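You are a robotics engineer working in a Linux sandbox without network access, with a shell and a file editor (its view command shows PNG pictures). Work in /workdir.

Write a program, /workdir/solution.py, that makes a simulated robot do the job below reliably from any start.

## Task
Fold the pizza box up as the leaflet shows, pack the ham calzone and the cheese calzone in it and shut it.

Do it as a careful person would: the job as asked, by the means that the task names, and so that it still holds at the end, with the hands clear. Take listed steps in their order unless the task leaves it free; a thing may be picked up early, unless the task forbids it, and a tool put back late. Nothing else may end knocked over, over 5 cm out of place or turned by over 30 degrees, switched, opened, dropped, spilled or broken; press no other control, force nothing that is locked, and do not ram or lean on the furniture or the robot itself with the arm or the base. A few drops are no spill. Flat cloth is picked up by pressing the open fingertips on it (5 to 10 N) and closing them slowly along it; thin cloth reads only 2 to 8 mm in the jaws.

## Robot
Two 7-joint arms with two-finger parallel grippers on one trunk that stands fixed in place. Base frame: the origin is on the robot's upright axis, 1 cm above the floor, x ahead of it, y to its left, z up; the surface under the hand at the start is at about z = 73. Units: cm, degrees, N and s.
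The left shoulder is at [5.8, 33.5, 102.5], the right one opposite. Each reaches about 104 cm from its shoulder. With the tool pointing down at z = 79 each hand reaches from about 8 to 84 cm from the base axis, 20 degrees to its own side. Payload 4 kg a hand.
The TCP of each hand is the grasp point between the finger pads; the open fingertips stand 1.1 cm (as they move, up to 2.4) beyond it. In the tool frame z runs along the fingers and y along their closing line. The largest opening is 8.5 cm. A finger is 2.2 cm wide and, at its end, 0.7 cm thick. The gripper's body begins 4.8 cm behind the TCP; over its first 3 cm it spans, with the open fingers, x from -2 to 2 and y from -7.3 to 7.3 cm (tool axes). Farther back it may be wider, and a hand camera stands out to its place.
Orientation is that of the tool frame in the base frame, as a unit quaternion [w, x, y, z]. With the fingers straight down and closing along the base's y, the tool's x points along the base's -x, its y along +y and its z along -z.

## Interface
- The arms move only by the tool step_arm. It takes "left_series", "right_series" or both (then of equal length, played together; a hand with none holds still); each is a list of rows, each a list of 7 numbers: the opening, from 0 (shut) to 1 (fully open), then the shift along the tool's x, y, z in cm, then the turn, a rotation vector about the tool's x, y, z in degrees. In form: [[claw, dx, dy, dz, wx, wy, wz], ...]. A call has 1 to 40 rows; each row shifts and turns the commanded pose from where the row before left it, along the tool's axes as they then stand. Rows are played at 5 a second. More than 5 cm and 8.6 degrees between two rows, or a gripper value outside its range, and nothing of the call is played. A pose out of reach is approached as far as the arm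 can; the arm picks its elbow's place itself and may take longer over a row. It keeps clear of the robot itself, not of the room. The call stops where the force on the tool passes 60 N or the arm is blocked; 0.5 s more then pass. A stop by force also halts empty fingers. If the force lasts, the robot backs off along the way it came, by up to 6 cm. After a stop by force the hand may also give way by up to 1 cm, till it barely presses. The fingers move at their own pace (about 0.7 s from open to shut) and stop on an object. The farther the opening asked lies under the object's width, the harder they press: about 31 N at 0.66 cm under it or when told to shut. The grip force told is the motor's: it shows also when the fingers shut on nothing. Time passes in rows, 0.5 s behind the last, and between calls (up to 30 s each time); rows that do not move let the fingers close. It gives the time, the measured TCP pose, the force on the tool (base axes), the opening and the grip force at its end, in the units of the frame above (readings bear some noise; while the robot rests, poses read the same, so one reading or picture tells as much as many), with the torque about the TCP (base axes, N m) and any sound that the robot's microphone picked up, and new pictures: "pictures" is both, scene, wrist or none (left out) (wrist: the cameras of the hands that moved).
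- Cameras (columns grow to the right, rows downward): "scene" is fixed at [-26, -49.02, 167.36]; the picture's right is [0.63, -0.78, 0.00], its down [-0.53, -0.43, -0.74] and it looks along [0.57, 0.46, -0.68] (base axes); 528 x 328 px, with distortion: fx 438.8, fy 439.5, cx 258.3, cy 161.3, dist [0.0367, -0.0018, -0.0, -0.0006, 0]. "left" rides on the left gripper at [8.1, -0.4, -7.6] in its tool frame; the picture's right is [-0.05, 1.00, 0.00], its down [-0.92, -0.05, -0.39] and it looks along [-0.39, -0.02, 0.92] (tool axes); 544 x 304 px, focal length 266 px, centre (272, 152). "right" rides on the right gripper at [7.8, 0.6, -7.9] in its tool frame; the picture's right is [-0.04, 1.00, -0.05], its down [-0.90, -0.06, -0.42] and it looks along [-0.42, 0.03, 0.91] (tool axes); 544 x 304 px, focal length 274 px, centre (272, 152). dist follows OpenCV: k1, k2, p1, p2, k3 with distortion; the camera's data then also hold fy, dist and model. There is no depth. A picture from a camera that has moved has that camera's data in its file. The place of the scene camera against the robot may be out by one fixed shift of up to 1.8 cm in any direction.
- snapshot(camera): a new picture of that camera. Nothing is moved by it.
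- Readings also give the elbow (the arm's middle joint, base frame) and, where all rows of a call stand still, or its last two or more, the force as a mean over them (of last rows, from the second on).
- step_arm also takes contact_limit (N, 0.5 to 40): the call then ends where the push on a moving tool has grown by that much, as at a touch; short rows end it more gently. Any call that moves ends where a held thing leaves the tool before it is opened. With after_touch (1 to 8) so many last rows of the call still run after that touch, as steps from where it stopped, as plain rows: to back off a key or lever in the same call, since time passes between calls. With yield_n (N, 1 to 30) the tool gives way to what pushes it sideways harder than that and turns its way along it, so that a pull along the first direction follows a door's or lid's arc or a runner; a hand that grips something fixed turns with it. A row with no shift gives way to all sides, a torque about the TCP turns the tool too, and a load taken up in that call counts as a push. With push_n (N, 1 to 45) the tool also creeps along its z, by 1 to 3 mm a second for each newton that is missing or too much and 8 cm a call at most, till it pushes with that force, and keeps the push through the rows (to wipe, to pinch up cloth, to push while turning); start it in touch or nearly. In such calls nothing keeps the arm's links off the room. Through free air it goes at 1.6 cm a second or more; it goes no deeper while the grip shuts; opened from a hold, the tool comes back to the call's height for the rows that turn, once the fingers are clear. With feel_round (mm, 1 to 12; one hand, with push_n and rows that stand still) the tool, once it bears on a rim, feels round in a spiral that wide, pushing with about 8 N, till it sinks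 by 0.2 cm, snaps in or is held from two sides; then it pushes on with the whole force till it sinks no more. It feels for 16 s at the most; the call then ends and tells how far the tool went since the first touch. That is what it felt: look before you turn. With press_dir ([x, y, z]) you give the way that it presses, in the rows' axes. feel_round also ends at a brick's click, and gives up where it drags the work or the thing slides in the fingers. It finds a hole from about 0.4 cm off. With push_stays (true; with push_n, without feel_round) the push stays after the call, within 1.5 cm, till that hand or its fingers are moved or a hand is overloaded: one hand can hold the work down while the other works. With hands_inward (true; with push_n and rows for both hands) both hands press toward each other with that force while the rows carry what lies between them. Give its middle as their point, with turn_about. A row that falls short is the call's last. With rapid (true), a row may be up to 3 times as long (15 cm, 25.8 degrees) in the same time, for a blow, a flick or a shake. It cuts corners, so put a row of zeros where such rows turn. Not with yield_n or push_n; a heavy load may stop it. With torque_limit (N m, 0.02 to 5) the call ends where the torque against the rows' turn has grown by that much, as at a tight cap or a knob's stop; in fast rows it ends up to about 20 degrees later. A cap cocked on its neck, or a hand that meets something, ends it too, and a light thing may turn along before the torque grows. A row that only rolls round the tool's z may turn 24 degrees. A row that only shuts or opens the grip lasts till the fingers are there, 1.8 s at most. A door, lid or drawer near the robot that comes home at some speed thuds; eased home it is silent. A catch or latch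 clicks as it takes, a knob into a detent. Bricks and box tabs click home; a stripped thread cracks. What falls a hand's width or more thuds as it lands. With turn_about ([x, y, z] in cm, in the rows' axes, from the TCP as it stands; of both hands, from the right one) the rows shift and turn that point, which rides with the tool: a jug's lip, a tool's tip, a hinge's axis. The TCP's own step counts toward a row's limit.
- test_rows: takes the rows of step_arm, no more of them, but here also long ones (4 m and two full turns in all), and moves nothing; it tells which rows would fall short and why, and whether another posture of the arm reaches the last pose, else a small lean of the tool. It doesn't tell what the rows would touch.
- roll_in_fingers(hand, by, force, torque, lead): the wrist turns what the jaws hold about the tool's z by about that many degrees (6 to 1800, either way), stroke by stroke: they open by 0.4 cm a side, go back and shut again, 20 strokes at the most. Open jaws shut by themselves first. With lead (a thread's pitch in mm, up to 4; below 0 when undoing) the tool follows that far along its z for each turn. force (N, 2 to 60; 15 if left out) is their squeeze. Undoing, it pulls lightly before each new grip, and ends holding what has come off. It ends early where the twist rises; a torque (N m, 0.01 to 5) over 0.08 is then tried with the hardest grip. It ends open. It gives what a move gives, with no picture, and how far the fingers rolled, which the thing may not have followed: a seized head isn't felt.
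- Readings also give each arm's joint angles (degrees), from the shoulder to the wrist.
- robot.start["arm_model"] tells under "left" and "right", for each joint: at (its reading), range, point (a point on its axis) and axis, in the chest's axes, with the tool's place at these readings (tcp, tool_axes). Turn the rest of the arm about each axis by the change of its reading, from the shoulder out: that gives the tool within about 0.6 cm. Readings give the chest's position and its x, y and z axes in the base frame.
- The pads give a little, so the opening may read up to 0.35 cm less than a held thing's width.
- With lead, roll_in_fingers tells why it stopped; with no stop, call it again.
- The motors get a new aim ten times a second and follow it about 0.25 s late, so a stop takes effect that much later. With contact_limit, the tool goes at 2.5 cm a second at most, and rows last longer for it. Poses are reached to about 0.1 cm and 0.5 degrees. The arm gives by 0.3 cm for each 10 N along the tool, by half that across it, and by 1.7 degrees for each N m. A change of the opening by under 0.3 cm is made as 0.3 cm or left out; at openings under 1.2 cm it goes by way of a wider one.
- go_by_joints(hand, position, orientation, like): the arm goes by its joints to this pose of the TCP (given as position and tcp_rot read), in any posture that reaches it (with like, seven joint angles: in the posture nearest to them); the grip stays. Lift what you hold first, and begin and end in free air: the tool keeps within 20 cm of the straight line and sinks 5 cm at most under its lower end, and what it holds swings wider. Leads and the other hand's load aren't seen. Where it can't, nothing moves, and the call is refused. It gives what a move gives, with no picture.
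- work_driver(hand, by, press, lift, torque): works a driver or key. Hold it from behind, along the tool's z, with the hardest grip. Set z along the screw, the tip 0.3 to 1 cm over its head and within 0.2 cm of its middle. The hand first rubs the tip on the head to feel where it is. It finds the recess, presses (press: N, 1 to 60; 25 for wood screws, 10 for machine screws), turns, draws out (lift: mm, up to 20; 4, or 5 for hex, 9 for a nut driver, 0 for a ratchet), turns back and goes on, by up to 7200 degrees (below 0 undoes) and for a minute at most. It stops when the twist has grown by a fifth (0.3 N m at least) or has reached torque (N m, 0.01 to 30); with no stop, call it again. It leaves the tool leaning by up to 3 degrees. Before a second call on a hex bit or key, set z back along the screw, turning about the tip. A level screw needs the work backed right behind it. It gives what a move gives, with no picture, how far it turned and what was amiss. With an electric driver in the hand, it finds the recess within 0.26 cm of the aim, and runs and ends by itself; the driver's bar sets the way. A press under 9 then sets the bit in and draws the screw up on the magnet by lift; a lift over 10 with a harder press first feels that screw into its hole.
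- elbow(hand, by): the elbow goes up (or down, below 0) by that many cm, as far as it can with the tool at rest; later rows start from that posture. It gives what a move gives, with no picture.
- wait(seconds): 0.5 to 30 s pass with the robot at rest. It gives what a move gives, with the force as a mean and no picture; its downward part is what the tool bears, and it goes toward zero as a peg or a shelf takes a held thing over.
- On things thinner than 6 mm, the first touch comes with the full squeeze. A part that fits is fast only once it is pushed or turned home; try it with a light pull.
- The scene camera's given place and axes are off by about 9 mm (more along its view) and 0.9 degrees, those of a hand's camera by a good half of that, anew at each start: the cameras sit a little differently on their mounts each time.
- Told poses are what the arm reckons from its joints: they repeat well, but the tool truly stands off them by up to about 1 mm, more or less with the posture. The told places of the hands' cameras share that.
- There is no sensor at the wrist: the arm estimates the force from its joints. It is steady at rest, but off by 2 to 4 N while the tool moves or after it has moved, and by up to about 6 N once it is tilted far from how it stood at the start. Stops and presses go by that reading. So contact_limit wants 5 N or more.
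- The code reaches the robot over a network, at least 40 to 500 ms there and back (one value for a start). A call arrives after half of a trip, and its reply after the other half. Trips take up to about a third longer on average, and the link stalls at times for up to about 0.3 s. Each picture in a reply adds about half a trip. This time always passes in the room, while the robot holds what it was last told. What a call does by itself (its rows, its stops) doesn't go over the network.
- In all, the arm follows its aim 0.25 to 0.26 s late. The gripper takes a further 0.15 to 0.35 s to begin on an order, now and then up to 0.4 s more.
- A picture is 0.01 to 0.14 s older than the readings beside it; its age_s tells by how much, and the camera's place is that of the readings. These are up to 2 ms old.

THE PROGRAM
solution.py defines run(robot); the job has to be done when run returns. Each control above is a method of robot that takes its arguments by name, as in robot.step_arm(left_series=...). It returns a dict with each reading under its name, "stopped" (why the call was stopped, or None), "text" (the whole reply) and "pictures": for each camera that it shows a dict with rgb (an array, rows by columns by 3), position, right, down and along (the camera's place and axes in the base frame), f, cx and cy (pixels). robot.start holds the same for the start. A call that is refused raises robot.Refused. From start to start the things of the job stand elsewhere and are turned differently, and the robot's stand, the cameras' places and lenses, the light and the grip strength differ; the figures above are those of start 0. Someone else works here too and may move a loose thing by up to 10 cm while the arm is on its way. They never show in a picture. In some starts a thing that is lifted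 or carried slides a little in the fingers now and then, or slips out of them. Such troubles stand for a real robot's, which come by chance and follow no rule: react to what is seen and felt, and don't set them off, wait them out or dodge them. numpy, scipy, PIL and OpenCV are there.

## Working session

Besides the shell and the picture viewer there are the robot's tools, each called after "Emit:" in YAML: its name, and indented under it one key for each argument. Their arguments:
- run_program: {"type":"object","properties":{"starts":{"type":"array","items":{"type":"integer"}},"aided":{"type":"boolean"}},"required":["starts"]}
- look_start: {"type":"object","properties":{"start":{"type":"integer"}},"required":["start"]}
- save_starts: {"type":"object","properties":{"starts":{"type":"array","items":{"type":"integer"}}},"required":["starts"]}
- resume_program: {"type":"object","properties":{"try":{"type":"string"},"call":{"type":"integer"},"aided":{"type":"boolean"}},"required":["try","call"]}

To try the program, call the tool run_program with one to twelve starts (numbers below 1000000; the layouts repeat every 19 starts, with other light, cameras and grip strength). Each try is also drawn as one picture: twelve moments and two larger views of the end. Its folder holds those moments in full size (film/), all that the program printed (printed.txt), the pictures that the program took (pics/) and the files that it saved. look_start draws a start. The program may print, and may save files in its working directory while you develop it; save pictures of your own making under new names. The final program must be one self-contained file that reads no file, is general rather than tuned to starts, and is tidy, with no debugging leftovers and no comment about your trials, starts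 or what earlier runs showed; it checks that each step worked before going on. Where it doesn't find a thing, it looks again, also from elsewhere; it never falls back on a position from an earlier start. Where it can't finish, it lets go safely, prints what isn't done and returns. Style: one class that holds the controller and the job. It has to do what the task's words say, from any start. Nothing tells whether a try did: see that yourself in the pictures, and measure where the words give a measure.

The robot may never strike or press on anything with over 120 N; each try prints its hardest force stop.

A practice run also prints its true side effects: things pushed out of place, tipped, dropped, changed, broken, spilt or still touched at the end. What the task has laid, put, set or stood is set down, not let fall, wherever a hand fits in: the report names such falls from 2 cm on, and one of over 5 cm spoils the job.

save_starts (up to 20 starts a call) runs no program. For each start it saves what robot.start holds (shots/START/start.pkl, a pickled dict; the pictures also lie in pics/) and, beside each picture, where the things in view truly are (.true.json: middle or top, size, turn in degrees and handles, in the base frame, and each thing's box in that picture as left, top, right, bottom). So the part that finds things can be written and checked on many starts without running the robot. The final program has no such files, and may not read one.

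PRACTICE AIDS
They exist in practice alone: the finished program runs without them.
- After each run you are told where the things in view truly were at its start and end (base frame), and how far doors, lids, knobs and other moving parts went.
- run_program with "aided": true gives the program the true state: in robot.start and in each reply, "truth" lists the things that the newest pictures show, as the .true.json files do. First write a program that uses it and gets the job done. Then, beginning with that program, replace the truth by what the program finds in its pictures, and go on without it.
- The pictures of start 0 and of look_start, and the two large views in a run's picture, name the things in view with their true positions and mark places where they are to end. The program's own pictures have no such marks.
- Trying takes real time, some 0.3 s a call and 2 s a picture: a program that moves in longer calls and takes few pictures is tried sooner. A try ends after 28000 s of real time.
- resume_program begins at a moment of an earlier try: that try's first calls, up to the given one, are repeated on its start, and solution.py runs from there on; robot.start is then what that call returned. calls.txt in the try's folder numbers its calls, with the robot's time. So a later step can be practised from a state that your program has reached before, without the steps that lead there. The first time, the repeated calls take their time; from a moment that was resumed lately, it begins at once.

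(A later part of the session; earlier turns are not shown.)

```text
truly, at the end (base frame, cm): pizza box middle [52.4, 12.4, 74.8], turned 41.0 degrees; pizza box inside top [52.3, 12.6, 75.0], turned 41.0 degrees; pizza box wall top middle [57.2, 6.9, 79.1], turned to 94.4 degrees (shut 90.0, open 0.0); baking board middle [49.1, -10.7, 75.2], turned -89.0 degrees; pizza box lid middle [52.0, 13.0, 79.2], turned to 92.6 degrees (shut 90.0, open 0.0); pizza box lid flap middle [56.7, 7.5, 77.5], turned to 86.8 degrees (shut 90.0, open 0.0); pizza box inner wall middle [57.0, 7.2, 77.0], turned to 84.6 degrees (shut 90.0, open 0.0); pizza box front wall middle [57.5, 6.6, 77.0], turned to 89.4 degrees (shut 90.0, open 0.0); pizza box left lid wing middle [46.7, 8.0, 77.6], turned to 89.4 degrees (shut 90.0, open 0.0); pizza box left side middle [46.6, 7.4, 77.0], turned to 89.7 degrees (shut 90.0, open 0.0); pizza box right lid wing middle [57.5, 17.4, 77.6], turned to 94.7 degrees (shut 90.0, open 0.0); pizza box right side middle [58.2, 17.5, 77.0], turned to 89.7 degrees (shut 90.0, open 0.0); pizza box back wall middle [47.4, 18.3, 77.0], turned to 87.0 degrees (shut 90.0, open 0.0); box leaflet middle [92.9, 12.4, 87.9], turned -93.0 degrees
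truly, parts that move: pizza box left back ear turns from 90 (shut) to 0 (open) degrees: 0 at the start, -38 to 155 on the way, 89.3 at the end; pizza box back wall turns from 90 (shut) to 0 (open) degrees: -0 at the start, -0.1 to 90.6 on the way, 87 at the end; pizza box left lid wing turns from 90 (shut) to 0 (open) degrees: 0 at the start, 0 to 169.7 on the way, 89.4 at the end; pizza box lid turns from 90 (shut) to 0 (open) degrees: -0 at the start, -21.5 to 92.6 on the way, 92.6 at the end; pizza box left side turns from 90 (shut) to 0 (open) degrees: 0 at the start, 0 to 147.6 on the way, 89.7 at the end; pizza box right back ear turns from 90 (shut) to 0 (open) degrees: 0 at the start, -77 to 146.8 on the way, 89.3 at the end; pizza box right lid wing turns from 90 (shut) to 0 (open) degrees: 0 at the start, 0 to 171.6 on the way, 94.7 at the end; pizza box lid flap turns from 90 (shut) to 0 (open) degrees: 0 at the start, 0 to 101.1 on the way, 86.8 at the end

start 116: the program ran to its end; ended at 1199 s after 428 calls; force stops 0; side effects: none; picture: runs/087_start116/film.png
truly, at the start (base frame, cm): pizza box middle [58.3, 17.5, 74.7], turned -109.0 degrees; ham calzone middle [48.3, -8.0, 76.8], turned -142.0 degrees; pizza box inside top [58.4, 17.5, 74.8], turned -109.0 degrees; cheese calzone middle [58.7, -5.4, 76.8], turned -125.0 degrees; pizza box left front ear middle [52.0, 30.1, 74.7], turned to -0.0 degrees (shut 90.0, open 0.0); pizza box left side middle [61.5, 26.8, 74.7], turned to 0.0 degrees (shut 90.0, open 0.0); pizza box front wall middle [49.0, 20.7, 74.7], turned to -0.0 degrees (shut 90.0, open 0.0); pizza box wall top middle [46.6, 21.5, 74.7], turned to -0.0 degrees (shut 90.0, open 0.0); pizza box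 inner wall middle [44.3, 22.3, 74.7], turned to -0.0 degrees (shut 90.0, open 0.0); pizza box left back ear middle [70.7, 23.6, 74.7], turned to 0.0 degrees (shut 90.0, open 0.0); baking board middle [54.5, -6.0, 75.0], turned 84.0 degrees; pizza box right front ear middle [45.6, 11.5, 74.7], turned to -0.0 degrees (shut 90.0, open 0.0); pizza box back wall middle [67.6, 14.4, 74.7], turned to -0.0 degrees (shut 90.0, open 0.0); pizza box right side middle [55.1, 8.3, 74.7], turned to 0.0 degrees (shut 90.0, open 0.0); pizza box left lid wing middle [79.5, 19.6, 74.7], turned to 0.0 degrees (shut 90.0, open 0.0); pizza box right back ear middle [64.3, 5.1, 74.7], turned to 0.0 degrees (shut 90.0, open 0.0)
truly, at the end (base frame, cm): pizza box inside top [60.4, 20.6, 74.8], turned 143.0 degrees; baking board middle [54.5, -6.0, 75.0], turned 84.0 degrees; pizza box back wall middle [55.8, 14.6, 76.8], turned to 87.0 degrees (shut 90.0, open 0.0); pizza box wall top middle [64.9, 26.7, 79.0], turned to 92.3 degrees (shut 90.0, open 0.0); pizza box left lid wing middle [65.9, 16.2, 77.5], turned to 93.7 degrees (shut 90.0, open 0.0); pizza box lid middle [60.1, 20.2, 79.1], turned to 92.2 degrees (shut 90.0, open 0.0); pizza box left side middle [66.6, 16.2, 76.8], turned to 89.8 degrees (shut 90.0, open 0.0); pizza box lid flap middle [64.4, 26.0, 77.5], turned to 87.1 degrees (shut 90.0, open 0.0); pizza box inner wall middle [64.7, 26.4, 76.8], turned to 86.7 degrees (shut 90.0, open 0.0); pizza box right lid wing middle [54.5, 24.8, 77.5], turned to 89.2 degrees (shut 90.0, open 0.0); pizza box front wall middle [65.1, 26.9, 76.8], turned to 89.3 degrees (shut 90.0, open 0.0); pizza box right side middle [54.4, 25.4, 76.8], turned to 89.5 degrees (shut 90.0, open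 0.0)
truly, parts that move: pizza box left front ear turns from 90 (shut) to 0 (open) degrees: -0 at the start, -78.4 to 153.7 on the way, 89.5 at the end; pizza box left side turns from 90 (shut) to 0 (open) degrees: 0 at the start, 0 to 160.8 on the way, 89.8 at the end; pizza box front wall turns from 90 (shut) to 0 (open) degrees: -0 at the start, -0 to 90.7 on the way, 89.3 at the end; pizza box wall top turns from 90 (shut) to 0 (open) degrees: -0 at the start, -0 to 97.8 on the way, 92.3 at the end; pizza box inner wall turns from 90 (shut) to 0 (open) degrees: -0 at the start, -1.7 to 109.3 on the way, 86.7 at the end; pizza box left back ear turns from 90 (shut) to 0 (open) degrees: 0 at the start, -78.4 to 154.4 on the way, 89.3 at the end; pizza box right front ear turns from 90 (shut) to 0 (open) degrees: -0 at the start, -73.9 to 149.9 on the way, 89.5 at the end; pizza box back wall turns from 90 (shut) to 0 (open) degrees: -0 at the start, -0.1 to 90.6 on the way, 87 at the end

start 131: the program ran to its end; ended at 1369 s after 467 calls; force stops 0; side effects: none; picture: runs/087_start131/film.png
truly, at the start (base frame, cm): pizza box middle [60.1, 19.5, 74.5], turned -79.0 degrees; ham calzone middle [63.5, -3.4, 76.6], turned 115.0 degrees; pizza box inside top [60.3, 19.6, 74.7], turned -79.0 degrees; cheese calzone middle [74.2, -4.0, 76.6], turned -37.0 degrees; pizza box left front ear middle [48.5, 27.3, 74.5], turned to -0.0 degrees (shut 90.0, open 0.0); pizza box wall top middle [48.0, 17.2, 74.5], turned to -0.0 degrees (shut 90.0, open 0.0); pizza box front wall middle [50.5, 17.7, 74.5], turned to -0.0 degrees (shut 90.0, open 0.0); pizza box inner wall middle [45.6, 16.8, 74.5], turned to -0.0 degrees (shut 90.0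, open 0.0); pizza box left side middle [58.3, 29.2, 74.5], turned to 0.0 degrees (shut 90.0, open 0.0); pizza box right front ear middle [52.1, 8.1, 74.5], turned to -0.0 degrees (shut 90.0, open 0.0); pizza box left back ear middle [67.9, 31.0, 74.5], turned to 0.0 degrees (shut 90.0, open 0.0); pizza box right side middle [62.0, 9.9, 74.5], turned to 0.0 degrees (shut 90.0, open 0.0); pizza box back wall middle [69.8, 21.4, 74.5], turned to -0.0 degrees (shut 90.0, open 0.0); baking board middle [68.7, -4.7, 74.9], turned -86.0 degrees; pizza box right back ear middle [71.6, 11.8, 74.5], turned to 0.0 degrees (shut 90.0, open 0.0); pizza box left lid wing middle [77.6, 31.8, 74.5], turned to 0.0 degrees (shut 90.0, open 0.0)
truly, at the end (base frame, cm): pizza box inside top [61.2, 20.9, 74.7], turned 160.0 degrees; pizza box back wall middle [58.5, 13.8, 76.7], turned to 87.0 degrees (shut 90.0, open 0.0); baking board middle [68.7, -4.7, 74.9], turned -86.0 degrees; pizza box lid middle [61.0, 20.4, 78.9], turned to 92.5 degrees (shut 90.0, open 0.0); pizza box wall top middle [63.8, 27.9, 78.9], turned to 88.9 degrees (shut 90.0, open 0.0); pizza box lid flap middle [63.5, 27.2, 77.2], turned to 86.8 degrees (shut 90.0, open 0.0); pizza box right lid wing middle [54.3, 23.2, 77.3], turned to 89.5 degrees (shut 90.0, open 0.0); pizza box inner wall middle [63.7, 27.6, 76.7], turned to 90.2 degrees (shut 90.0, open 0.0); pizza box front wall middle [63.9, 28.3, 76.7], turned to 89.3 degrees (shut 90.0, open 0.0); pizza box right side middle [54.1, 23.7, 76.7], turned to 89.9 degrees (shut 90.0, open 0.0); pizza box left lid wing middle [67.8, 18.2, 77.3], turned to 91.3 degrees (shut 90.0, open 0.0); pizza box left side middle [68.4, 18.4, 76.7], turned to 89.7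 degrees (shut 90.0, open 0.0)
truly, parts that move: pizza box left front ear turns from 90 (shut) to 0 (open) degrees: -0 at the start, -78.9 to 148.7 on the way, 89.5 at the end; pizza box wall top turns from 90 (shut) to 0 (open) degrees: -0 at the start, -0 to 97.9 on the way, 88.9 at the end; pizza box front wall turns from 90 (shut) to 0 (open) degrees: -0 at the start, -0 to 90.6 on the way, 89.3 at the end; pizza box inner wall turns from 90 (shut) to 0 (open) degrees: -0 at the start, -3.2 to 110.2 on the way, 90.2 at the end; pizza box left side turns from 90 (shut) to 0 (open) degrees: 0 at the start, 0 to 161 on the way, 89.7 at the end; pizza box right front ear turns from 90 (shut) to 0 (open) degrees: -0 at the start, -76.2 to 154.9 on the way, 89.5 at the end; pizza box left back ear turns from 90 (shut) to 0 (open) degrees: 0 at the start, -78.9 to 153.2 on the way, 89.3 at the end; pizza box right side turns from 90 (shut) to 0 (open) degrees: 0 at the start, 0 to 160.1 on the way, 89.9 at the end
```

```bash
cd /workdir; for r in runs/087_*; do echo "== $r $(tail -n1 $r/log.txt|cut -c1-100)"; grep -E '^!!|REFUSED' $r/log.txt|cut -c1-150; done; cat dev/f.sh
```

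```text
== runs/087_start112 DONE 431 1151.7 BW=89/87 LID=93/92 FL=90/87
== runs/087_start114 !! 384 the right hand finds no free way < pack_one pack_one take_places travel
!! 359 the right hand finds no free way < pack_one pack_one take_places travel
!! 364 the right hand finds no free way < pack_one pack_one take_places travel
!! 369 the right hand finds no free way < pack_one pack_one take_places travel
!! 374 the right hand finds no free way < pack_one pack_one take_places travel
!! 379 the right hand finds no free way < pack_one pack_one take_places travel
!! 384 the right hand finds no free way < pack_one pack_one take_places travel
== runs/087_start115 DONE 443 1161.3 BW=89/87 LID=92/92 FL=57/87
== runs/087_start116 DONE 428 1198.4 BW=89/87 LID=92/92 FL=87/87
== runs/087_start117 DONE 429 1353.0 BW=102/87 LID=81/92 FL=90/87
== runs/087_start118 DONE 424 1183.5 BW=89/87 LID=93/92 FL=90/87
== runs/087_start121 !! 162 the right hand finds no free way < perform perform take_places travel
!! 122 the right hand finds no free way < perform perform take_places travel
!! 130 the right hand finds no free way < perform perform take_places travel
!! 138 the right hand finds no free way < perform perform take_places travel
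!! 146 the right hand finds no free way < perform perform take_places travel
!! 154 the right hand finds no free way < perform perform take_places travel
!! 162 the right hand finds no free way < perform perform take_places travel
== runs/087_start122 DONE 417 1208.2 LID=94/93
!! 38 the work is out of reach < perform perform take_places
== runs/087_start124 
!! 414 the hand finds no way behind the box < perform perform shut_lid
!! 425 the hand finds no way behind the box < perform perform shut_lid
!! 436 the hand finds no way behind the box < perform perform shut_lid
!! 447 the hand finds no way behind the box < perform perform shut_lid
!! 458 the hand finds no way behind the box < perform perform shut_lid
== runs/087_start128 DONE 506 1421.8 BW=101/87 LID=81/92 FL=90/87
!! 37 the work is out of reach < perform perform take_places
== runs/087_start129 DONE 450 1278.6 BW=89/87 LID=92/93 FL=87/86
!! 39 the work is out of reach < perform perform take_places
== runs/087_start131 DONE 467 1368.6 BW=102/87 LID=81/92 FL=90/87
!! 399 the fingers get no hold of a calzone < pack_one pack_one take_softly
f () 
{ 
    awk -v a=$2 -v b=$3 '{n=($1=="inspect"||$1=="track"||$1=="!!")?$2:$1} n+0>=a && n+0<=b' runs/$1/all.txt | grep -v "snap t=None  #  $" | sed "s/{'stopped': 'stopped in //; s/the force on the tool changed by as much as was asked.*/TOUCH/; s/  */ /g; s/\[ /[/g; s/ \]/]/g; s/t=[0-9.None]* //; s/gaps [^#]*//" | cut -c1-${4:-150}
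}
```

```bash
cd /workdir && cat src/00_head.py src/10_init.py src/20_motion.py
```

```text
"""Folds a pizza box from its blank, packs two calzones in it and shuts it.

One hand pins the card to the table while the other raises a panel by its edge and
bends it well past upright, so that it stays up after springing back.

Units are cm, degrees and N. The box frame has its origin on the table under the middle
of the box's floor, y toward the lid, x to the right and z up.
"""
from contextlib import suppress
from functools import partial
from itertools import chain, product
from types import SimpleNamespace

import cv2
import numpy as np
from scipy.ndimage import gaussian_filter, grey_erosion
from scipy.optimize import least_squares
from scipy.spatial.transform import Rotation

X, Y, Z = np.eye(3)
HANDS = ("left", "right")
OTHER = {"left": "right", "right": "left"}

# The arms: link lengths, joint senses and the joint angles that a plan may use.
UPPER_ARM, FOREARM, WRIST_TO_TCP = 42.08, 31.43, 30.95
JOINT_SENSE = {"left": np.array([-1, 1, 1, 1, 1, 1, 1]), "right": np.array([1, 1, -1, 1, -1, 1, -1])}
JOINT_LIMIT = np.array([105, 118, 160, 139, 160, 110, 163])
JOINT_GIVE, TIP_GIVE = 7.8e-6, 0.0355
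PIN_FORCE, PIN_REACH = 38, 69
AWKWARD = 7
SWIVELS = np.array([-45, -30, -15, 0, 15, 30, 45])

# The gripper: its stroke, the end face of the shut fingers and balls (x, y, z, radius) that cover it.
JAW_STROKE, FINGER_WIDTH, FINGER_THICKNESS, TIP = 8.5, 2.2, 0.68, 2.4
HAND_BALLS = np.array([
    (0, 0, 1.3, 1.3), (0, 0, -1, 1.7), (0, 1.5, -3.5, 2), (0, -1.5, -3.5, 2), (0, 4.1, -7, 2.4), (0, -4.1, -7, 2.4),
    (0, 0, -8, 3.8), (0, 0, -11.5, 4), (0, 0, -16, 4.6), (0, 0, -21, 4.6), (8, 0, -9, 2.7), (-4, 0, -11, 2.5),
    (5.5, 2.5, -15.5, 2.7), (5.5, -2.5, -15.5, 2.7), (0, 0, -26, 4.7), (0, 0, -31, 5.2)])
RADII = np.r_[HAND_BALLS[:, 3], 4.5, 4.5, 4.5, 4.8, 6, 5.3, 5.3, 5.5]
WRIST_BALL = 14

# The blank: half the floor's width, panel lengths and where the lid's creases lie.
CARD, CREASE_TORQUE = 0.3, 28
HALF, WALL, WALL_TOP, INNER_WALL = 7.65, 4.3, 0.7, 4.0
EAR_CREASE, FRONT_EAR, BACK_EAR = 7.33, 5.4, 4.86
LID_HALF, LID_END, WING, FLAP = 7.2, 26.26, 3.4, 3.4
LID, FRONT = LID_END - HALF - WALL, WALL + WALL_TOP + INNER_WALL
FRONT_PINS = [(x, y, CARD, abs(x) / 8) for x, y in ((0, 3.5), (3, 3), (-3, 3), (0, 1))]

# The creases in the leaflet's order: the angle at which each comes to rest, and the least that will do.
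STAGES = [{"side-1": (94, 78), "side1": (94, 78)},
          {"ear-1-1": (85, 62), "ear1-1": (85, 62), "ear-11": (85, 62), "ear11": (85, 62)},
          {"front": (43, 28)}, {"top": (38, 20)}, {"inner": (90, 70)},
          {"wing-1": (91, 84), "wing1": (91, 84), "flap": (57, 42)}, {"back": (22, 12)}, {"lid": (23, 10)}]
RESTS = {name: rest for stage in STAGES for name, (rest, _) in stage.items()}
FOLLOWERS = {"side-1": {"ear-1-1": -43, "ear-11": -43}, "side1": {"ear1-1": -43, "ear11": -43},
             "ear-11": {"side-1": 84}, "ear11": {"side1": 84}, "top": {"front": 32}, "lid": {"back": 46},
             "inner": {"side-1": 90, "side1": 90, "ear-1-1": 90, "ear1-1": 90, "front": 90, "top": 90}}
OUTCOMES = {"side-1": {"side-1": range(0, 96, 3), "ear-1-1": (0, -43), "ear-11": (0, -43)},
            "side1": {"side1": range(0, 96, 3), "ear1-1": (0, -43), "ear11": (0, -43)},
            "top": {"front": range(15, 60, 4), "top": range(0, 60, 6)},
            "inner": {"front": range(25, 75, 5), "top": (35, 50), "inner": (0, 35)},
            "lid": {"back": range(10, 65, 4), "lid": range(0, 55, 6)},
            "shut": {"back": range(36, 91, 10), "lid": range(21, 82, 6), "flap": (58, 87)}}
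TRAY_STEPS, LID_STEPS = list(RESTS)[:9], list(RESTS)[9:] + ["shut"]

# The other things: heights that the arms keep above, a calzone's outline and changes of colour that mark edges.
TABLE, STOVE_HEIGHT, POT_HEIGHT, LEAFLET_HEIGHT, LEAFLET_LEAN, BOARD, CALZONE_HEIGHT = 74.0, 23, 43, 27, 15, 1.0, 2.5
CALZONE = np.c_[[0, 2.5, 4.7, 5.1, 4.7, 3.6, 1.95, 0, -1.95, -3.6, -4.7, -5.1, -4.7, -2.5, 0],
                [-2.35, -2.3, -2.05, -1.5, 0, 1.2, 2.05, 2.35, 2.05, 1.2, 0, -1.5, -2.05, -2.3, -2.35], np.zeros(15)]
BERTHS, PERCHED = np.array([(-2.9, 0.4, CARD), (2.9, 0.4, CARD)]), 1.9
BRIGHTER, WARMER = np.array([0.2, 0.4, 0.4]), np.array([1.0, 0, -1])


def cos(angle):
    return np.cos(np.radians(angle))


def sin(angle):
    return np.sin(np.radians(angle))


def norm(vectors):
    return np.linalg.norm(vectors, axis=-1)


def unit(vectors):
    return vectors / np.maximum(norm(vectors), 1e-9)[..., None]


def bearing(vectors):
    """The directions of vectors as seen from above."""
    return np.degrees(np.arctan2(vectors[..., 1], vectors[..., 0]))


def turn(axis, angles):
    """Rotation matrices about an axis."""
    vectors = np.radians(angles)[..., None] * np.asarray(axis, float)
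    return Rotation.from_rotvec(vectors.reshape(-1, 3)).as_matrix().reshape(vectors.shape + (3,))


def attitude(heading, lean=0, toward=0):
    """Tool axes with the fingers down, the camera on the side of `heading` and the wrist leaning `toward`."""
    return turn([-sin(toward), cos(toward), 0], lean) @ turn(Z, heading) @ np.diag([1.0, -1, -1])


def attitudes(headings, towards, leans=(14, 28)):
    """Choices of tool axes, upright or leaning, each with a cost."""
    return [(attitude(heading, lean, toward), lean / 14) for heading in headings
            for lean, toward in [(0, 0), *product(leans, towards)]]


def face_normal(outline):
    return unit(np.cross(outline, np.roll(outline, -1, 0)).sum(0))


def along_line(corners, spacing):
    """Evenly spaced points on a chain of straight lines."""
    corners = np.asarray(corners, float)
    parts = [np.linspace(a, b, int(norm(b - a) / spacing) + 1, endpoint=False) for a, b in zip(corners, corners[1:])]
    return np.vstack(parts + [corners[-1:]])


class PizzaBoxPacker:
    """The controller and the job. A step that cannot be done raises RuntimeError."""


    def __init__(self, robot):
        self.robot, self.reading = robot, robot.start
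        chest = np.array(robot.start["chest position"])
        self.shoulder = {"left": chest + (6, 33, 0), "right": chest + (6, -33, 0)}
        self.aim = {hand: self.pose(hand) for hand in HANDS}
        self.opening = {hand: min(robot.start[hand + "_width"], JAW_STROKE) for hand in HANDS}
        self.pinning, self.gripping, self.relief, self.clicks = None, None, Z * 3, 0
        self.packed, self.loose, self.berths, self.slipped_at = [], [], [], None
        self.cameras, self.mounts = {}, {camera: np.zeros(6) for camera in ("scene", *HANDS)}
        for hand, (place, axes) in self.aim.items():
            picture = robot.start["pictures"][hand]
            self.cameras[hand] = (picture["position"] - place) @ axes, unit(picture["along"] @ axes + 0.45 * Z)
        self.table, self.table_middle, self.table_edges = TABLE, None, np.zeros((0, 4))
        self.obstacles, self.patches = {}, []
        self.box, self.folds = np.zeros(3), dict.fromkeys(RESTS, 0.0)
        points, _, out, _ = self.rims(self.folds)
        self.cut = np.isinf(self.first_hit(self.panels(self.folds).values(), Z * 99, points + 0.05 * out))

    # ---- Moving the hands ----

    def pose(self, hand):
        w, x, y, z = self.reading[hand + "_tcp_rot"]
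        return np.array(self.reading[hand + "_position"], float), Rotation.from_quat([x, y, z, w]).as_matrix()

    def force(self, hand):
        return np.array(self.reading[hand + "_wrist_force"], float)

    def rows(self, hand, poses, pace):
        """Rows that lead in straight lines through poses (place, axes and maybe opening), at most `pace` cm each."""
        rows = []
        for goal, goal_axes, *opening in poses:
            (place, axes), width = self.aim[hand], self.opening[hand]
            widen = opening[0] - width if opening else 0
            spin = Rotation.from_matrix(axes.T @ goal_axes).as_rotvec(degrees=True)
            count = int(np.ceil(max(1, norm(goal - place) / pace, abs(widen) / pace, norm(spin) / 8)))
            for step in range(count):
                shift = (axes @ turn(spin, step / count)).T @ (goal - place)
                claw = np.clip((width + widen * (step + 1) / count) / JAW_STROKE, 0, 1)
                rows.append([claw, *(shift / count), *(spin / count)])
            self.aim[hand], self.opening[hand] = (goal, goal_axes), width + widen
        return np.array(rows).tolist()

    def glide(self, hand, poses=(), pace=3.0, rest=0, **options):
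        """Moves through the poses and rests for some rows. Returns False where a touch or a slip ended the move."""
        if len(poses):
            balls = self.balls_along(hand, poses)
            for gaps in self.gap(balls, self.balls_now(OTHER[hand]), RADII), self.room_gap(balls):
                if gaps.min() < min(gaps[0] - 0.3, -0.7):
                    raise RuntimeError(f"the {hand} arm has no room for its move")
        rows = self.rows(hand, poses, pace)
        rows += self.rows(hand, [self.aim[hand]] * rest, pace)
        for first in range(0, len(rows), 40):
            self.reading = self.robot.step_arm(**{hand + "_series": rows[first:first + 40]}, **options)
            self.clicks += (self.reading.get("heard") or "").count("click")
            stop = self.reading["stopped"]
            if stop:
                self.aim = {each: self.pose(each) for each in HANDS}
                if "as much as was asked" in stop or "left the tool" in stop or "blocked" in stop and "push_n" in options:
                    return False
                raise RuntimeError(stop)
        if any("out of reach" in key for key in self.reading):
            goal, self.aim[hand] = self.aim[hand][0], self.pose(hand)
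            if norm(goal - self.aim[hand][0]) > 1.5:
                raise RuntimeError(f"the {hand} arm falls short")
        return True

    def stroke(self, hand, poses, pace=0.5, rest=0, limit=40):
        """Moves slowly through poses on the card, and gives up where the push grows by `limit`."""
        if not self.glide(hand, poses, pace, rest, contact_limit=limit):
            if "left the tool" not in self.reading["stopped"]:
                raise RuntimeError(f"something is in the {hand} hand's way")
            if self.opening[hand] > 0:
                self.opening[hand] = self.reading[hand + "_width"]
            nearest = np.argmin([norm(pose[0] - self.aim[hand][0]) for pose in poses])
            self.stroke(hand, poses[nearest:], pace, rest, limit)

    def descend(self, hand, *poses):
        """Comes down through poses that ought to be free."""
        self.stroke(hand, poses, limit=12)

    def touches(self, hand, pose, pace):
        """Feels its way toward a pose. Returns whether something stopped it twice at the same place."""
        short = np.inf
        while not self.glide(hand, [pose], pace, contact_limit=5):
            short, before = norm(pose[0] - self.aim[hand][0]), short
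            if short > before - 0.12:
                return True
        return False

    def set_jaws(self, hand, width):
        if abs(width - self.opening[hand]) > 0.05:
            self.opening[hand] = float(np.clip(width, 0, JAW_STROKE))
            any(self.glide(hand, rest=2) for _ in range(3))

    def give(self, hand):
        """The matrix that tells how far the fingertips give way under a force."""
        places, axes, _ = self.place_arm(hand, self.posture(hand)[0] + np.eye(5, 7, -1))
        tips = places + TIP * axes[..., 2]
        levers = np.degrees(tips[1:] - tips[0])
        return JOINT_GIVE * levers.T @ levers + TIP_GIVE * np.eye(3)

    def pin(self, hand, place, axes):
        """Comes down on the card at this pose and keeps pressing it straight on the table, as hard as the arm can."""
        force = PIN_FORCE * min(1, (PIN_REACH / norm((place + TIP * axes[:, 2] - self.shoulder[hand])[:2])) ** 2)
        give = self.give(hand)
        up = unit(give @ Z)
        self.descend(hand, (place + up * 0.8, axes))
        idle, load, press = self.force(hand), np.zeros(3), dict(push_stays=True, press_dir=(axes.T @ -up).tolist())
        for _ in range(6):
            if norm(load[:2]) < 6 and self.force(hand)[2] > 0.9 * force:
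                break
            eased = [(self.aim[hand][0] + give[:, :2] @ load[:2], axes)] if load[2] > 10 else []
            if not self.glide(hand, eased, pace=0.4, rest=2 if eased else 6, push_n=force * up[2], **press):
                force *= 0.8
            load = self.force(hand) - idle
        self.relief = place + up * 0.8 - self.aim[hand][0] + give[:, 2] * load[2]
        self.pinning, self.aim[hand] = hand, self.pose(hand)
        if load[2] < force / 2:
            raise RuntimeError("the holding hand does not bear on the box")

    def unpin(self):
        """Takes the holding hand's push back the way it was built up, so that the box is not dragged."""
        hand, self.pinning = self.pinning, None
        if hand:
            place, axes = self.aim[hand] = self.pose(hand)
            self.glide(hand, [(place + self.relief, axes), (place + self.relief + Z, axes)], pace=0.8)
            self.aim[hand] = self.pose(hand)

    def rise(self, hand, height=8):
        """Lifts the fingertips to this height over the table, straight up or along the tool, as there is more room."""
        place, axes = self.pose(hand)
        missing = self.table + height - (place + TIP * axes[:, 2])[2]
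        if missing > 1.2:
            ways = [[(place + way * missing * part, axes) for part in (0.5, 1)] for way in (Z, axes[:, 2] / axes[2, 2])]
            balls = np.array([self.balls_along(hand, way)[1:] for way in ways])
            gaps = np.minimum(self.gap(balls, self.balls_now(OTHER[hand]), RADII), self.room_gap(balls))
            best = np.minimum(gaps.min(1), 1.5).argmax()
            self.stand_aside(OTHER[hand], balls[best], 0)
            self.glide(hand, ways[best][-1:])

    def let_go(self):
        """Opens the jaws a little from what they hold; a calzone is first set down."""
        hand = self.gripping
        if hand:
            place, axes = self.pose(hand)
            drop = (place + TIP * axes[:, 2])[2] - self.table - BOARD
            if self.opening[hand] > 3 and drop > 1.5:
                self.touches(hand, (place - Z * drop, axes), 0.4)
            self.gripping = None
            self.set_jaws(hand, max(self.reading[hand + "_width"] + 0.9, 2.5))

    def withdraw(self, hand):
        """Lifts the hand clear and shuts it; where it catches card in shutting, it lets go and tries higher up."""
        for height in (12, 20) if self.opening[hand] else (8, 20):
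            self.rise(hand, height)
            self.set_jaws(hand, 0)
            if self.reading[hand + "_width"] < 0.12:
                return
            self.set_jaws(hand, 2.5)
        raise RuntimeError(f"the {hand} hand does not come free")

    def free_hands(self):
        """Takes both hands off the work, last the one that holds it down or else the lower one."""
        self.let_go()
        if self.pinning:
            with suppress(RuntimeError):
                self.rise(OTHER[self.pinning])
        self.unpin()
        for hand in sorted(HANDS, key=lambda each: -self.pose(each)[0][2]):
            self.withdraw(hand)

    # ---- The arms' postures and what they may hit ----

    def solve_arm(self, hand, places, axes, swivels):
        """Joint angles and elbows for tool poses, with the elbow swung to the left by `swivels`."""
        shoulder = self.shoulder[hand]
        reach = places - WRIST_TO_TCP * axes[..., 2] - shoulder
        span, ahead = norm(reach)[..., None], unit(reach)
        up = unit(Z - ahead * ahead[..., 2:])
        foot = np.minimum((UPPER_ARM ** 2 - FOREARM ** 2 + span ** 2) / (2 * span), UPPER_ARM - 1e-3)
        aside = up * cos(swivels)[..., None] + np.cross(up, ahead) * sin(swivels)[..., None]
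        upper = foot * ahead + np.sqrt(UPPER_ARM ** 2 - foot ** 2) * aside
        u, f = unit(upper), unit(reach - upper)
        hinge = unit(np.cross(u, f))
        wrist = np.stack([np.cross(hinge, f), hinge, f], -2) @ axes
        joints = np.degrees(np.stack([
            np.arctan2(u[..., 1], u[..., 0]), np.arccos(u[..., 2]),
            np.arctan2(hinge[..., 2], -np.cross(hinge, u)[..., 2]), np.arccos(np.clip((u * f).sum(-1), -1, 1)),
            np.arctan2(wrist[..., 1, 2], wrist[..., 0, 2]), np.arccos(np.clip(wrist[..., 2, 2], -1, 1)),
            np.arctan2(-wrist[..., 2, 1], wrist[..., 2, 0])], -1))
        flipped = joints * [1, 1, 1, 1, 1, -1, 1] + [0, 0, 0, 0, 180, 0, 180]
        joints = np.where(abs(joints[..., 4:5]) > 100, flipped, joints)
        return (joints * JOINT_SENSE[hand] + 180) % 360 - 180, shoulder + upper

    def place_arm(self, hand, joints):
        """Tool poses and elbows for joint angles."""
        q = np.moveaxis(joints * JOINT_SENSE[hand], -1, 0)
        upper = turn(Z, q[0]) @ turn(Y, q[1]) @ turn(Z, q[2])
        fore = upper @ turn(Y, q[3])
        axes = fore @ turn(Z, q[4]) @ turn(Y, q[5]) @ turn(Z, q[6] + 180)
        elbows = self.shoulder[hand] + UPPER_ARM * upper[..., 2]
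        return elbows + FOREARM * fore[..., 2] + WRIST_TO_TCP * axes[..., 2], axes, elbows

    def posture(self, hand):
        """The model's joint angles and swivel that match the readings."""
        swivels = np.arange(-100.0, 101)
        joints, elbows = self.solve_arm(hand, *self.pose(hand), swivels)
        best = norm(elbows - self.reading[hand + "_elbow"]).argmin()
        read = np.array(self.reading[hand + "_joint angles"])
        twins = np.array([joints[best], joints[best] * [1, 1, 1, 1, 1, -1, 1] + [0, 0, 0, 0, 180, 0, 180]])
        offsets = (twins - read + 180) % 360 - 180
        return read + offsets[norm(offsets).argmin()], swivels[best]

    def balls(self, hand, places, axes, elbows):
        """Centres of the balls that cover the hand and the arm."""
        gripper = places[..., None, :] + HAND_BALLS[:, :3] @ np.swapaxes(axes, -1, -2)
        wrists, elbows = (places - WRIST_TO_TCP * axes[..., 2])[..., None, :], elbows[..., None, :]
        fore = wrists + (elbows - wrists) * np.linspace(0.2, 1, 5)[:, None]
        upper = elbows + (self.shoulder[hand] - elbows) * np.linspace(0.2, 0.6, 3)[:, None]
        return np.concatenate([np.broadcast_to(gripper, fore.shape[:-2] + gripper.shape[-2:]), fore, upper], -2)

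    def balls_now(self, hand):
        return self.balls(hand, *self.pose(hand), np.array(self.reading[hand + "_elbow"]))

    def follow(self, hand, places, axes, swivels):
        """Joint angles and elbows along strokes (..., key poses, ...): the elbow swings so that the joints move least."""
        keys = []
        for pose in zip(np.moveaxis(places, -2, 0), np.moveaxis(axes, -3, 0)):
            if keys:
                joints, nudged = (self.solve_arm(hand, *pose, swivels + nudge)[0] for nudge in (0, 1))
                slope, change = (np.array([nudged - joints, joints - keys[-1][0]]) + 90) % 180 - 90
                swivels = swivels - np.clip((slope * change).sum(-1) / (slope ** 2).sum(-1), -30, 30)
            keys.append(self.solve_arm(hand, *pose, swivels))
        return [np.stack(part, -2) for part in zip(*keys)]

    def balls_along(self, hand, poses):
        places, axes = (np.array([pose[part] for pose in (self.pose(hand), *poses)]) for part in (0, 1))
        return self.balls(hand, places, axes, self.follow(hand, places, axes, self.posture(hand)[1])[1])

    @staticmethod
    def gap(balls, others, other_radii, first=0):
        """Least distance from each set of an arm's balls (from the `first` on) to some other balls."""
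        radii, balls = RADII[first:balls.shape[-2]], balls[..., first:, :]
        squares = (balls ** 2).sum(-1)[..., None] + (others ** 2).sum(-1) - 2 * balls @ others.T
        return ((np.sqrt(np.maximum(squares, 0)) - other_radii).min(-1, initial=99) - radii).min(-1)

    def distance(self, points, kind=""):
        """How far each point is from the nearest obstacle of a kind; obstacles are bounded by planes."""
        gaps = np.full(points.shape[:-1], 99.0)
        for name, planes in self.obstacles.items():
            if kind in name:
                gaps = np.minimum(gaps, (points @ planes[:, :3].T - planes[:, 3]).max(-1))
        return gaps

    def room_gap(self, balls):
        """Least distance from each set of an arm's balls to the room. The fingers may touch the table and food to pack."""
        things = (self.distance(balls) - RADII)[..., 2 if self.loose else 0:]
        return np.minimum(things.min(-1), (balls[..., 2] - self.table - RADII)[..., 4:].min(-1))

    def postures(self, hand, places, axes, costs):
        """The usable postures for candidate strokes (n, key poses, ...), cheapest first."""
        index, swivels = np.repeat(np.arange(len(places)), len(SWIVELS)), np.tile(SWIVELS, len(places))
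        joints, elbows = self.follow(hand, places[index], axes[index], swivels)
        slack = np.minimum((JOINT_LIMIT - abs(joints)).min((1, 2)), joints[..., 3].min(1) - 24)
        keep = (slack > 0) & (abs(np.diff(joints, axis=1)) < 90).all((1, 2))
        index, swivels, joints, elbows, slack = index[keep], swivels[keep], joints[keep], elbows[keep], slack[keep]
        balls = self.balls(hand, places[index], axes[index], elbows)
        gaps = self.room_gap(balls).min(1)
        costs = (np.asarray(costs)[index] + (swivels / 45) ** 2 + np.maximum(0, 1 - slack / 15)
                 + np.maximum(0, 2 - gaps / 2) + np.maximum(0, 2 - abs(joints[..., 5]).min(1) / 10)
                 + abs(joints[:, 0] - self.reading[hand + "_joint angles"]).max(1) / 150)
        order = [i for i in costs.argsort() if gaps[i] > 0.5]
        return SimpleNamespace(index=index[order], swivels=swivels[order], balls=balls[order], costs=costs[order])

    def routes(self, hand, pose, swivel):
        """Yields chains of joint angles that lead to a pose without touching anything, shortest first."""
        start, start_swivel = self.posture(hand)
        goal = self.solve_arm(hand, *pose, np.array(swivel))[0]
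        others, card = self.balls_now(OTHER[hand]), self.to_base(self.card_points(self.folds))

        def gaps(joints):
            balls = self.balls(hand, *self.place_arm(hand, joints))
            return np.stack([self.room_gap(balls) - 1.5, self.gap(balls, others, RADII) - 1.5,
                             self.gap(balls, card, 1.0), balls[..., 0, 2] - self.table - 5,
                             (JOINT_LIMIT + 5 - abs(joints)).min(-1), joints[..., 3] - 15], -1)

        def lifted(joints, end, end_swivel):
            place, axes = end
            home = unit((self.shoulder[hand] - place) * (1, 1, 0))
            shifts = np.array([Z * rise + home * back for rise, back in product((0, 5, 12, 20), (0, 7, 16))])
            vias = self.solve_arm(hand, place + shifts, axes, np.array(end_swivel))[0]
            return np.vstack([joints, vias[1:]])

        def clear(a, b):
            key = a.tobytes() + b.tobytes()
            if key not in known:
                known[key] = (gaps(np.linspace(a, b, int(abs(b - a).max() / 2) + 3)) > least).all()
            return known[key]

        known, (at_start, at_goal) = {}, gaps(np.array([start, goal]))
        least = np.minimum(np.minimum(at_start, np.maximum(at_goal, -1.2)) - 0.3, 0)
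        ways = []
        for out, back in product(lifted(start, self.pose(hand), start_swivel), lifted(goal, pose, swivel)):
            for middle in (out, np.r_[out[:6], back[6]], np.r_[back[:6], out[6]]):
                way = np.array([start, out, middle, back, goal])
                ways.append(way[np.r_[True, np.diff(way, axis=0).any(1)]])
        ways.sort(key=lambda way: (abs(np.diff(way, axis=0)).max(1) + 20).sum())
        return (way[1:] for way in ways if all(map(clear, way, way[1:])))

    def try_travel(self, hand, pose, swivel):
        """Takes the hand through free air to a pose. Returns whether there was a way."""
        way = next(self.routes(hand, pose, swivel), None)
        for joints in () if way is None else way:
            self.swing(hand, joints)
        return way is not None

    def swing(self, hand, joints):
        """Goes straight to these joint angles, or else leads the tool along the same way by rows."""
        places, turns, _ = self.place_arm(hand, np.linspace(self.posture(hand)[0], joints, 9)[1:])
        try:
            self.reading = self.robot.go_by_joints(
                hand=hand, position=places[-1].tolist(), like=joints.tolist(),
                orientation=np.roll(Rotation.from_matrix(turns[-1]).as_quat(), 1).tolist())
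        except self.robot.Refused:
            self.glide(hand, list(zip(places, turns)))
        self.aim[hand] = places[-1], turns[-1]
        if self.reading["stopped"]:
            self.aim = {each: self.pose(each) for each in HANDS}
            raise RuntimeError(f"the {hand} arm was stopped on its way")

    def stand_aside(self, hand, keep_clear, margin):
        """Parks the hand if it is within `margin` of some postures of the other arm. Returns whether it is clear."""
        others, radii = keep_clear.reshape(-1, 3), np.tile(RADII, len(keep_clear))
        if hand in (self.pinning, self.gripping) or self.gap(self.balls_now(hand), others, radii) > margin:
            return True
        place, axes = self.pose(hand)
        heading = bearing(axes[:, 0])
        spots = [(self.shoulder[hand] * (1, 1, 0) + (x, y, self.table + z), attitude(angle)) for x, y, z, angle in
                 product(range(16, 60, 8), range(-32, 33, 8), (14, 24, 34, 44), (heading, -60, 0, 60))]
        places, turns = (np.array(part)[:, None] for part in zip(*spots))
        found = self.postures(hand, places, turns, norm(places[:, 0] - place) / 15)
        gaps = np.minimum(self.gap(found.balls[:, 0], others, radii),
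                          self.gap(found.balls[:, 0], self.balls_now(OTHER[hand]), RADII) + 1)
        costs = found.costs + np.maximum(12 - gaps, 0) * (margin + 2) / 8
        best = [i for i in costs.argsort() if gaps[i] > 3][:25]
        return any(self.try_travel(hand, spots[found.index[i]], found.swivels[i]) for i in best)

    def make_way(self, hand, keep_clear, margin):
        """Has the hand stand aside; where the other hand hems it in, that one goes first."""
        if not self.stand_aside(hand, keep_clear, margin):
            self.stand_aside(OTHER[hand], self.balls_now(hand)[None], 12)
            if not self.stand_aside(hand, keep_clear, margin):
                raise RuntimeError(f"the {hand} hand finds no room to stand aside")

    def travel(self, hand, pose, swivel, stroke_balls):
        """Takes the hand to the pose where a stroke begins; the other hand makes way unless it holds the box."""
        self.make_way(OTHER[hand], stroke_balls, 1.5)
        if not self.try_travel(hand, pose, swivel):
            self.make_way(OTHER[hand], np.vstack([stroke_balls, [self.balls_now(hand)]]), 9)
            if not self.try_travel(hand, pose, swivel):
                raise RuntimeError(f"the {hand} hand finds no free way")
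```

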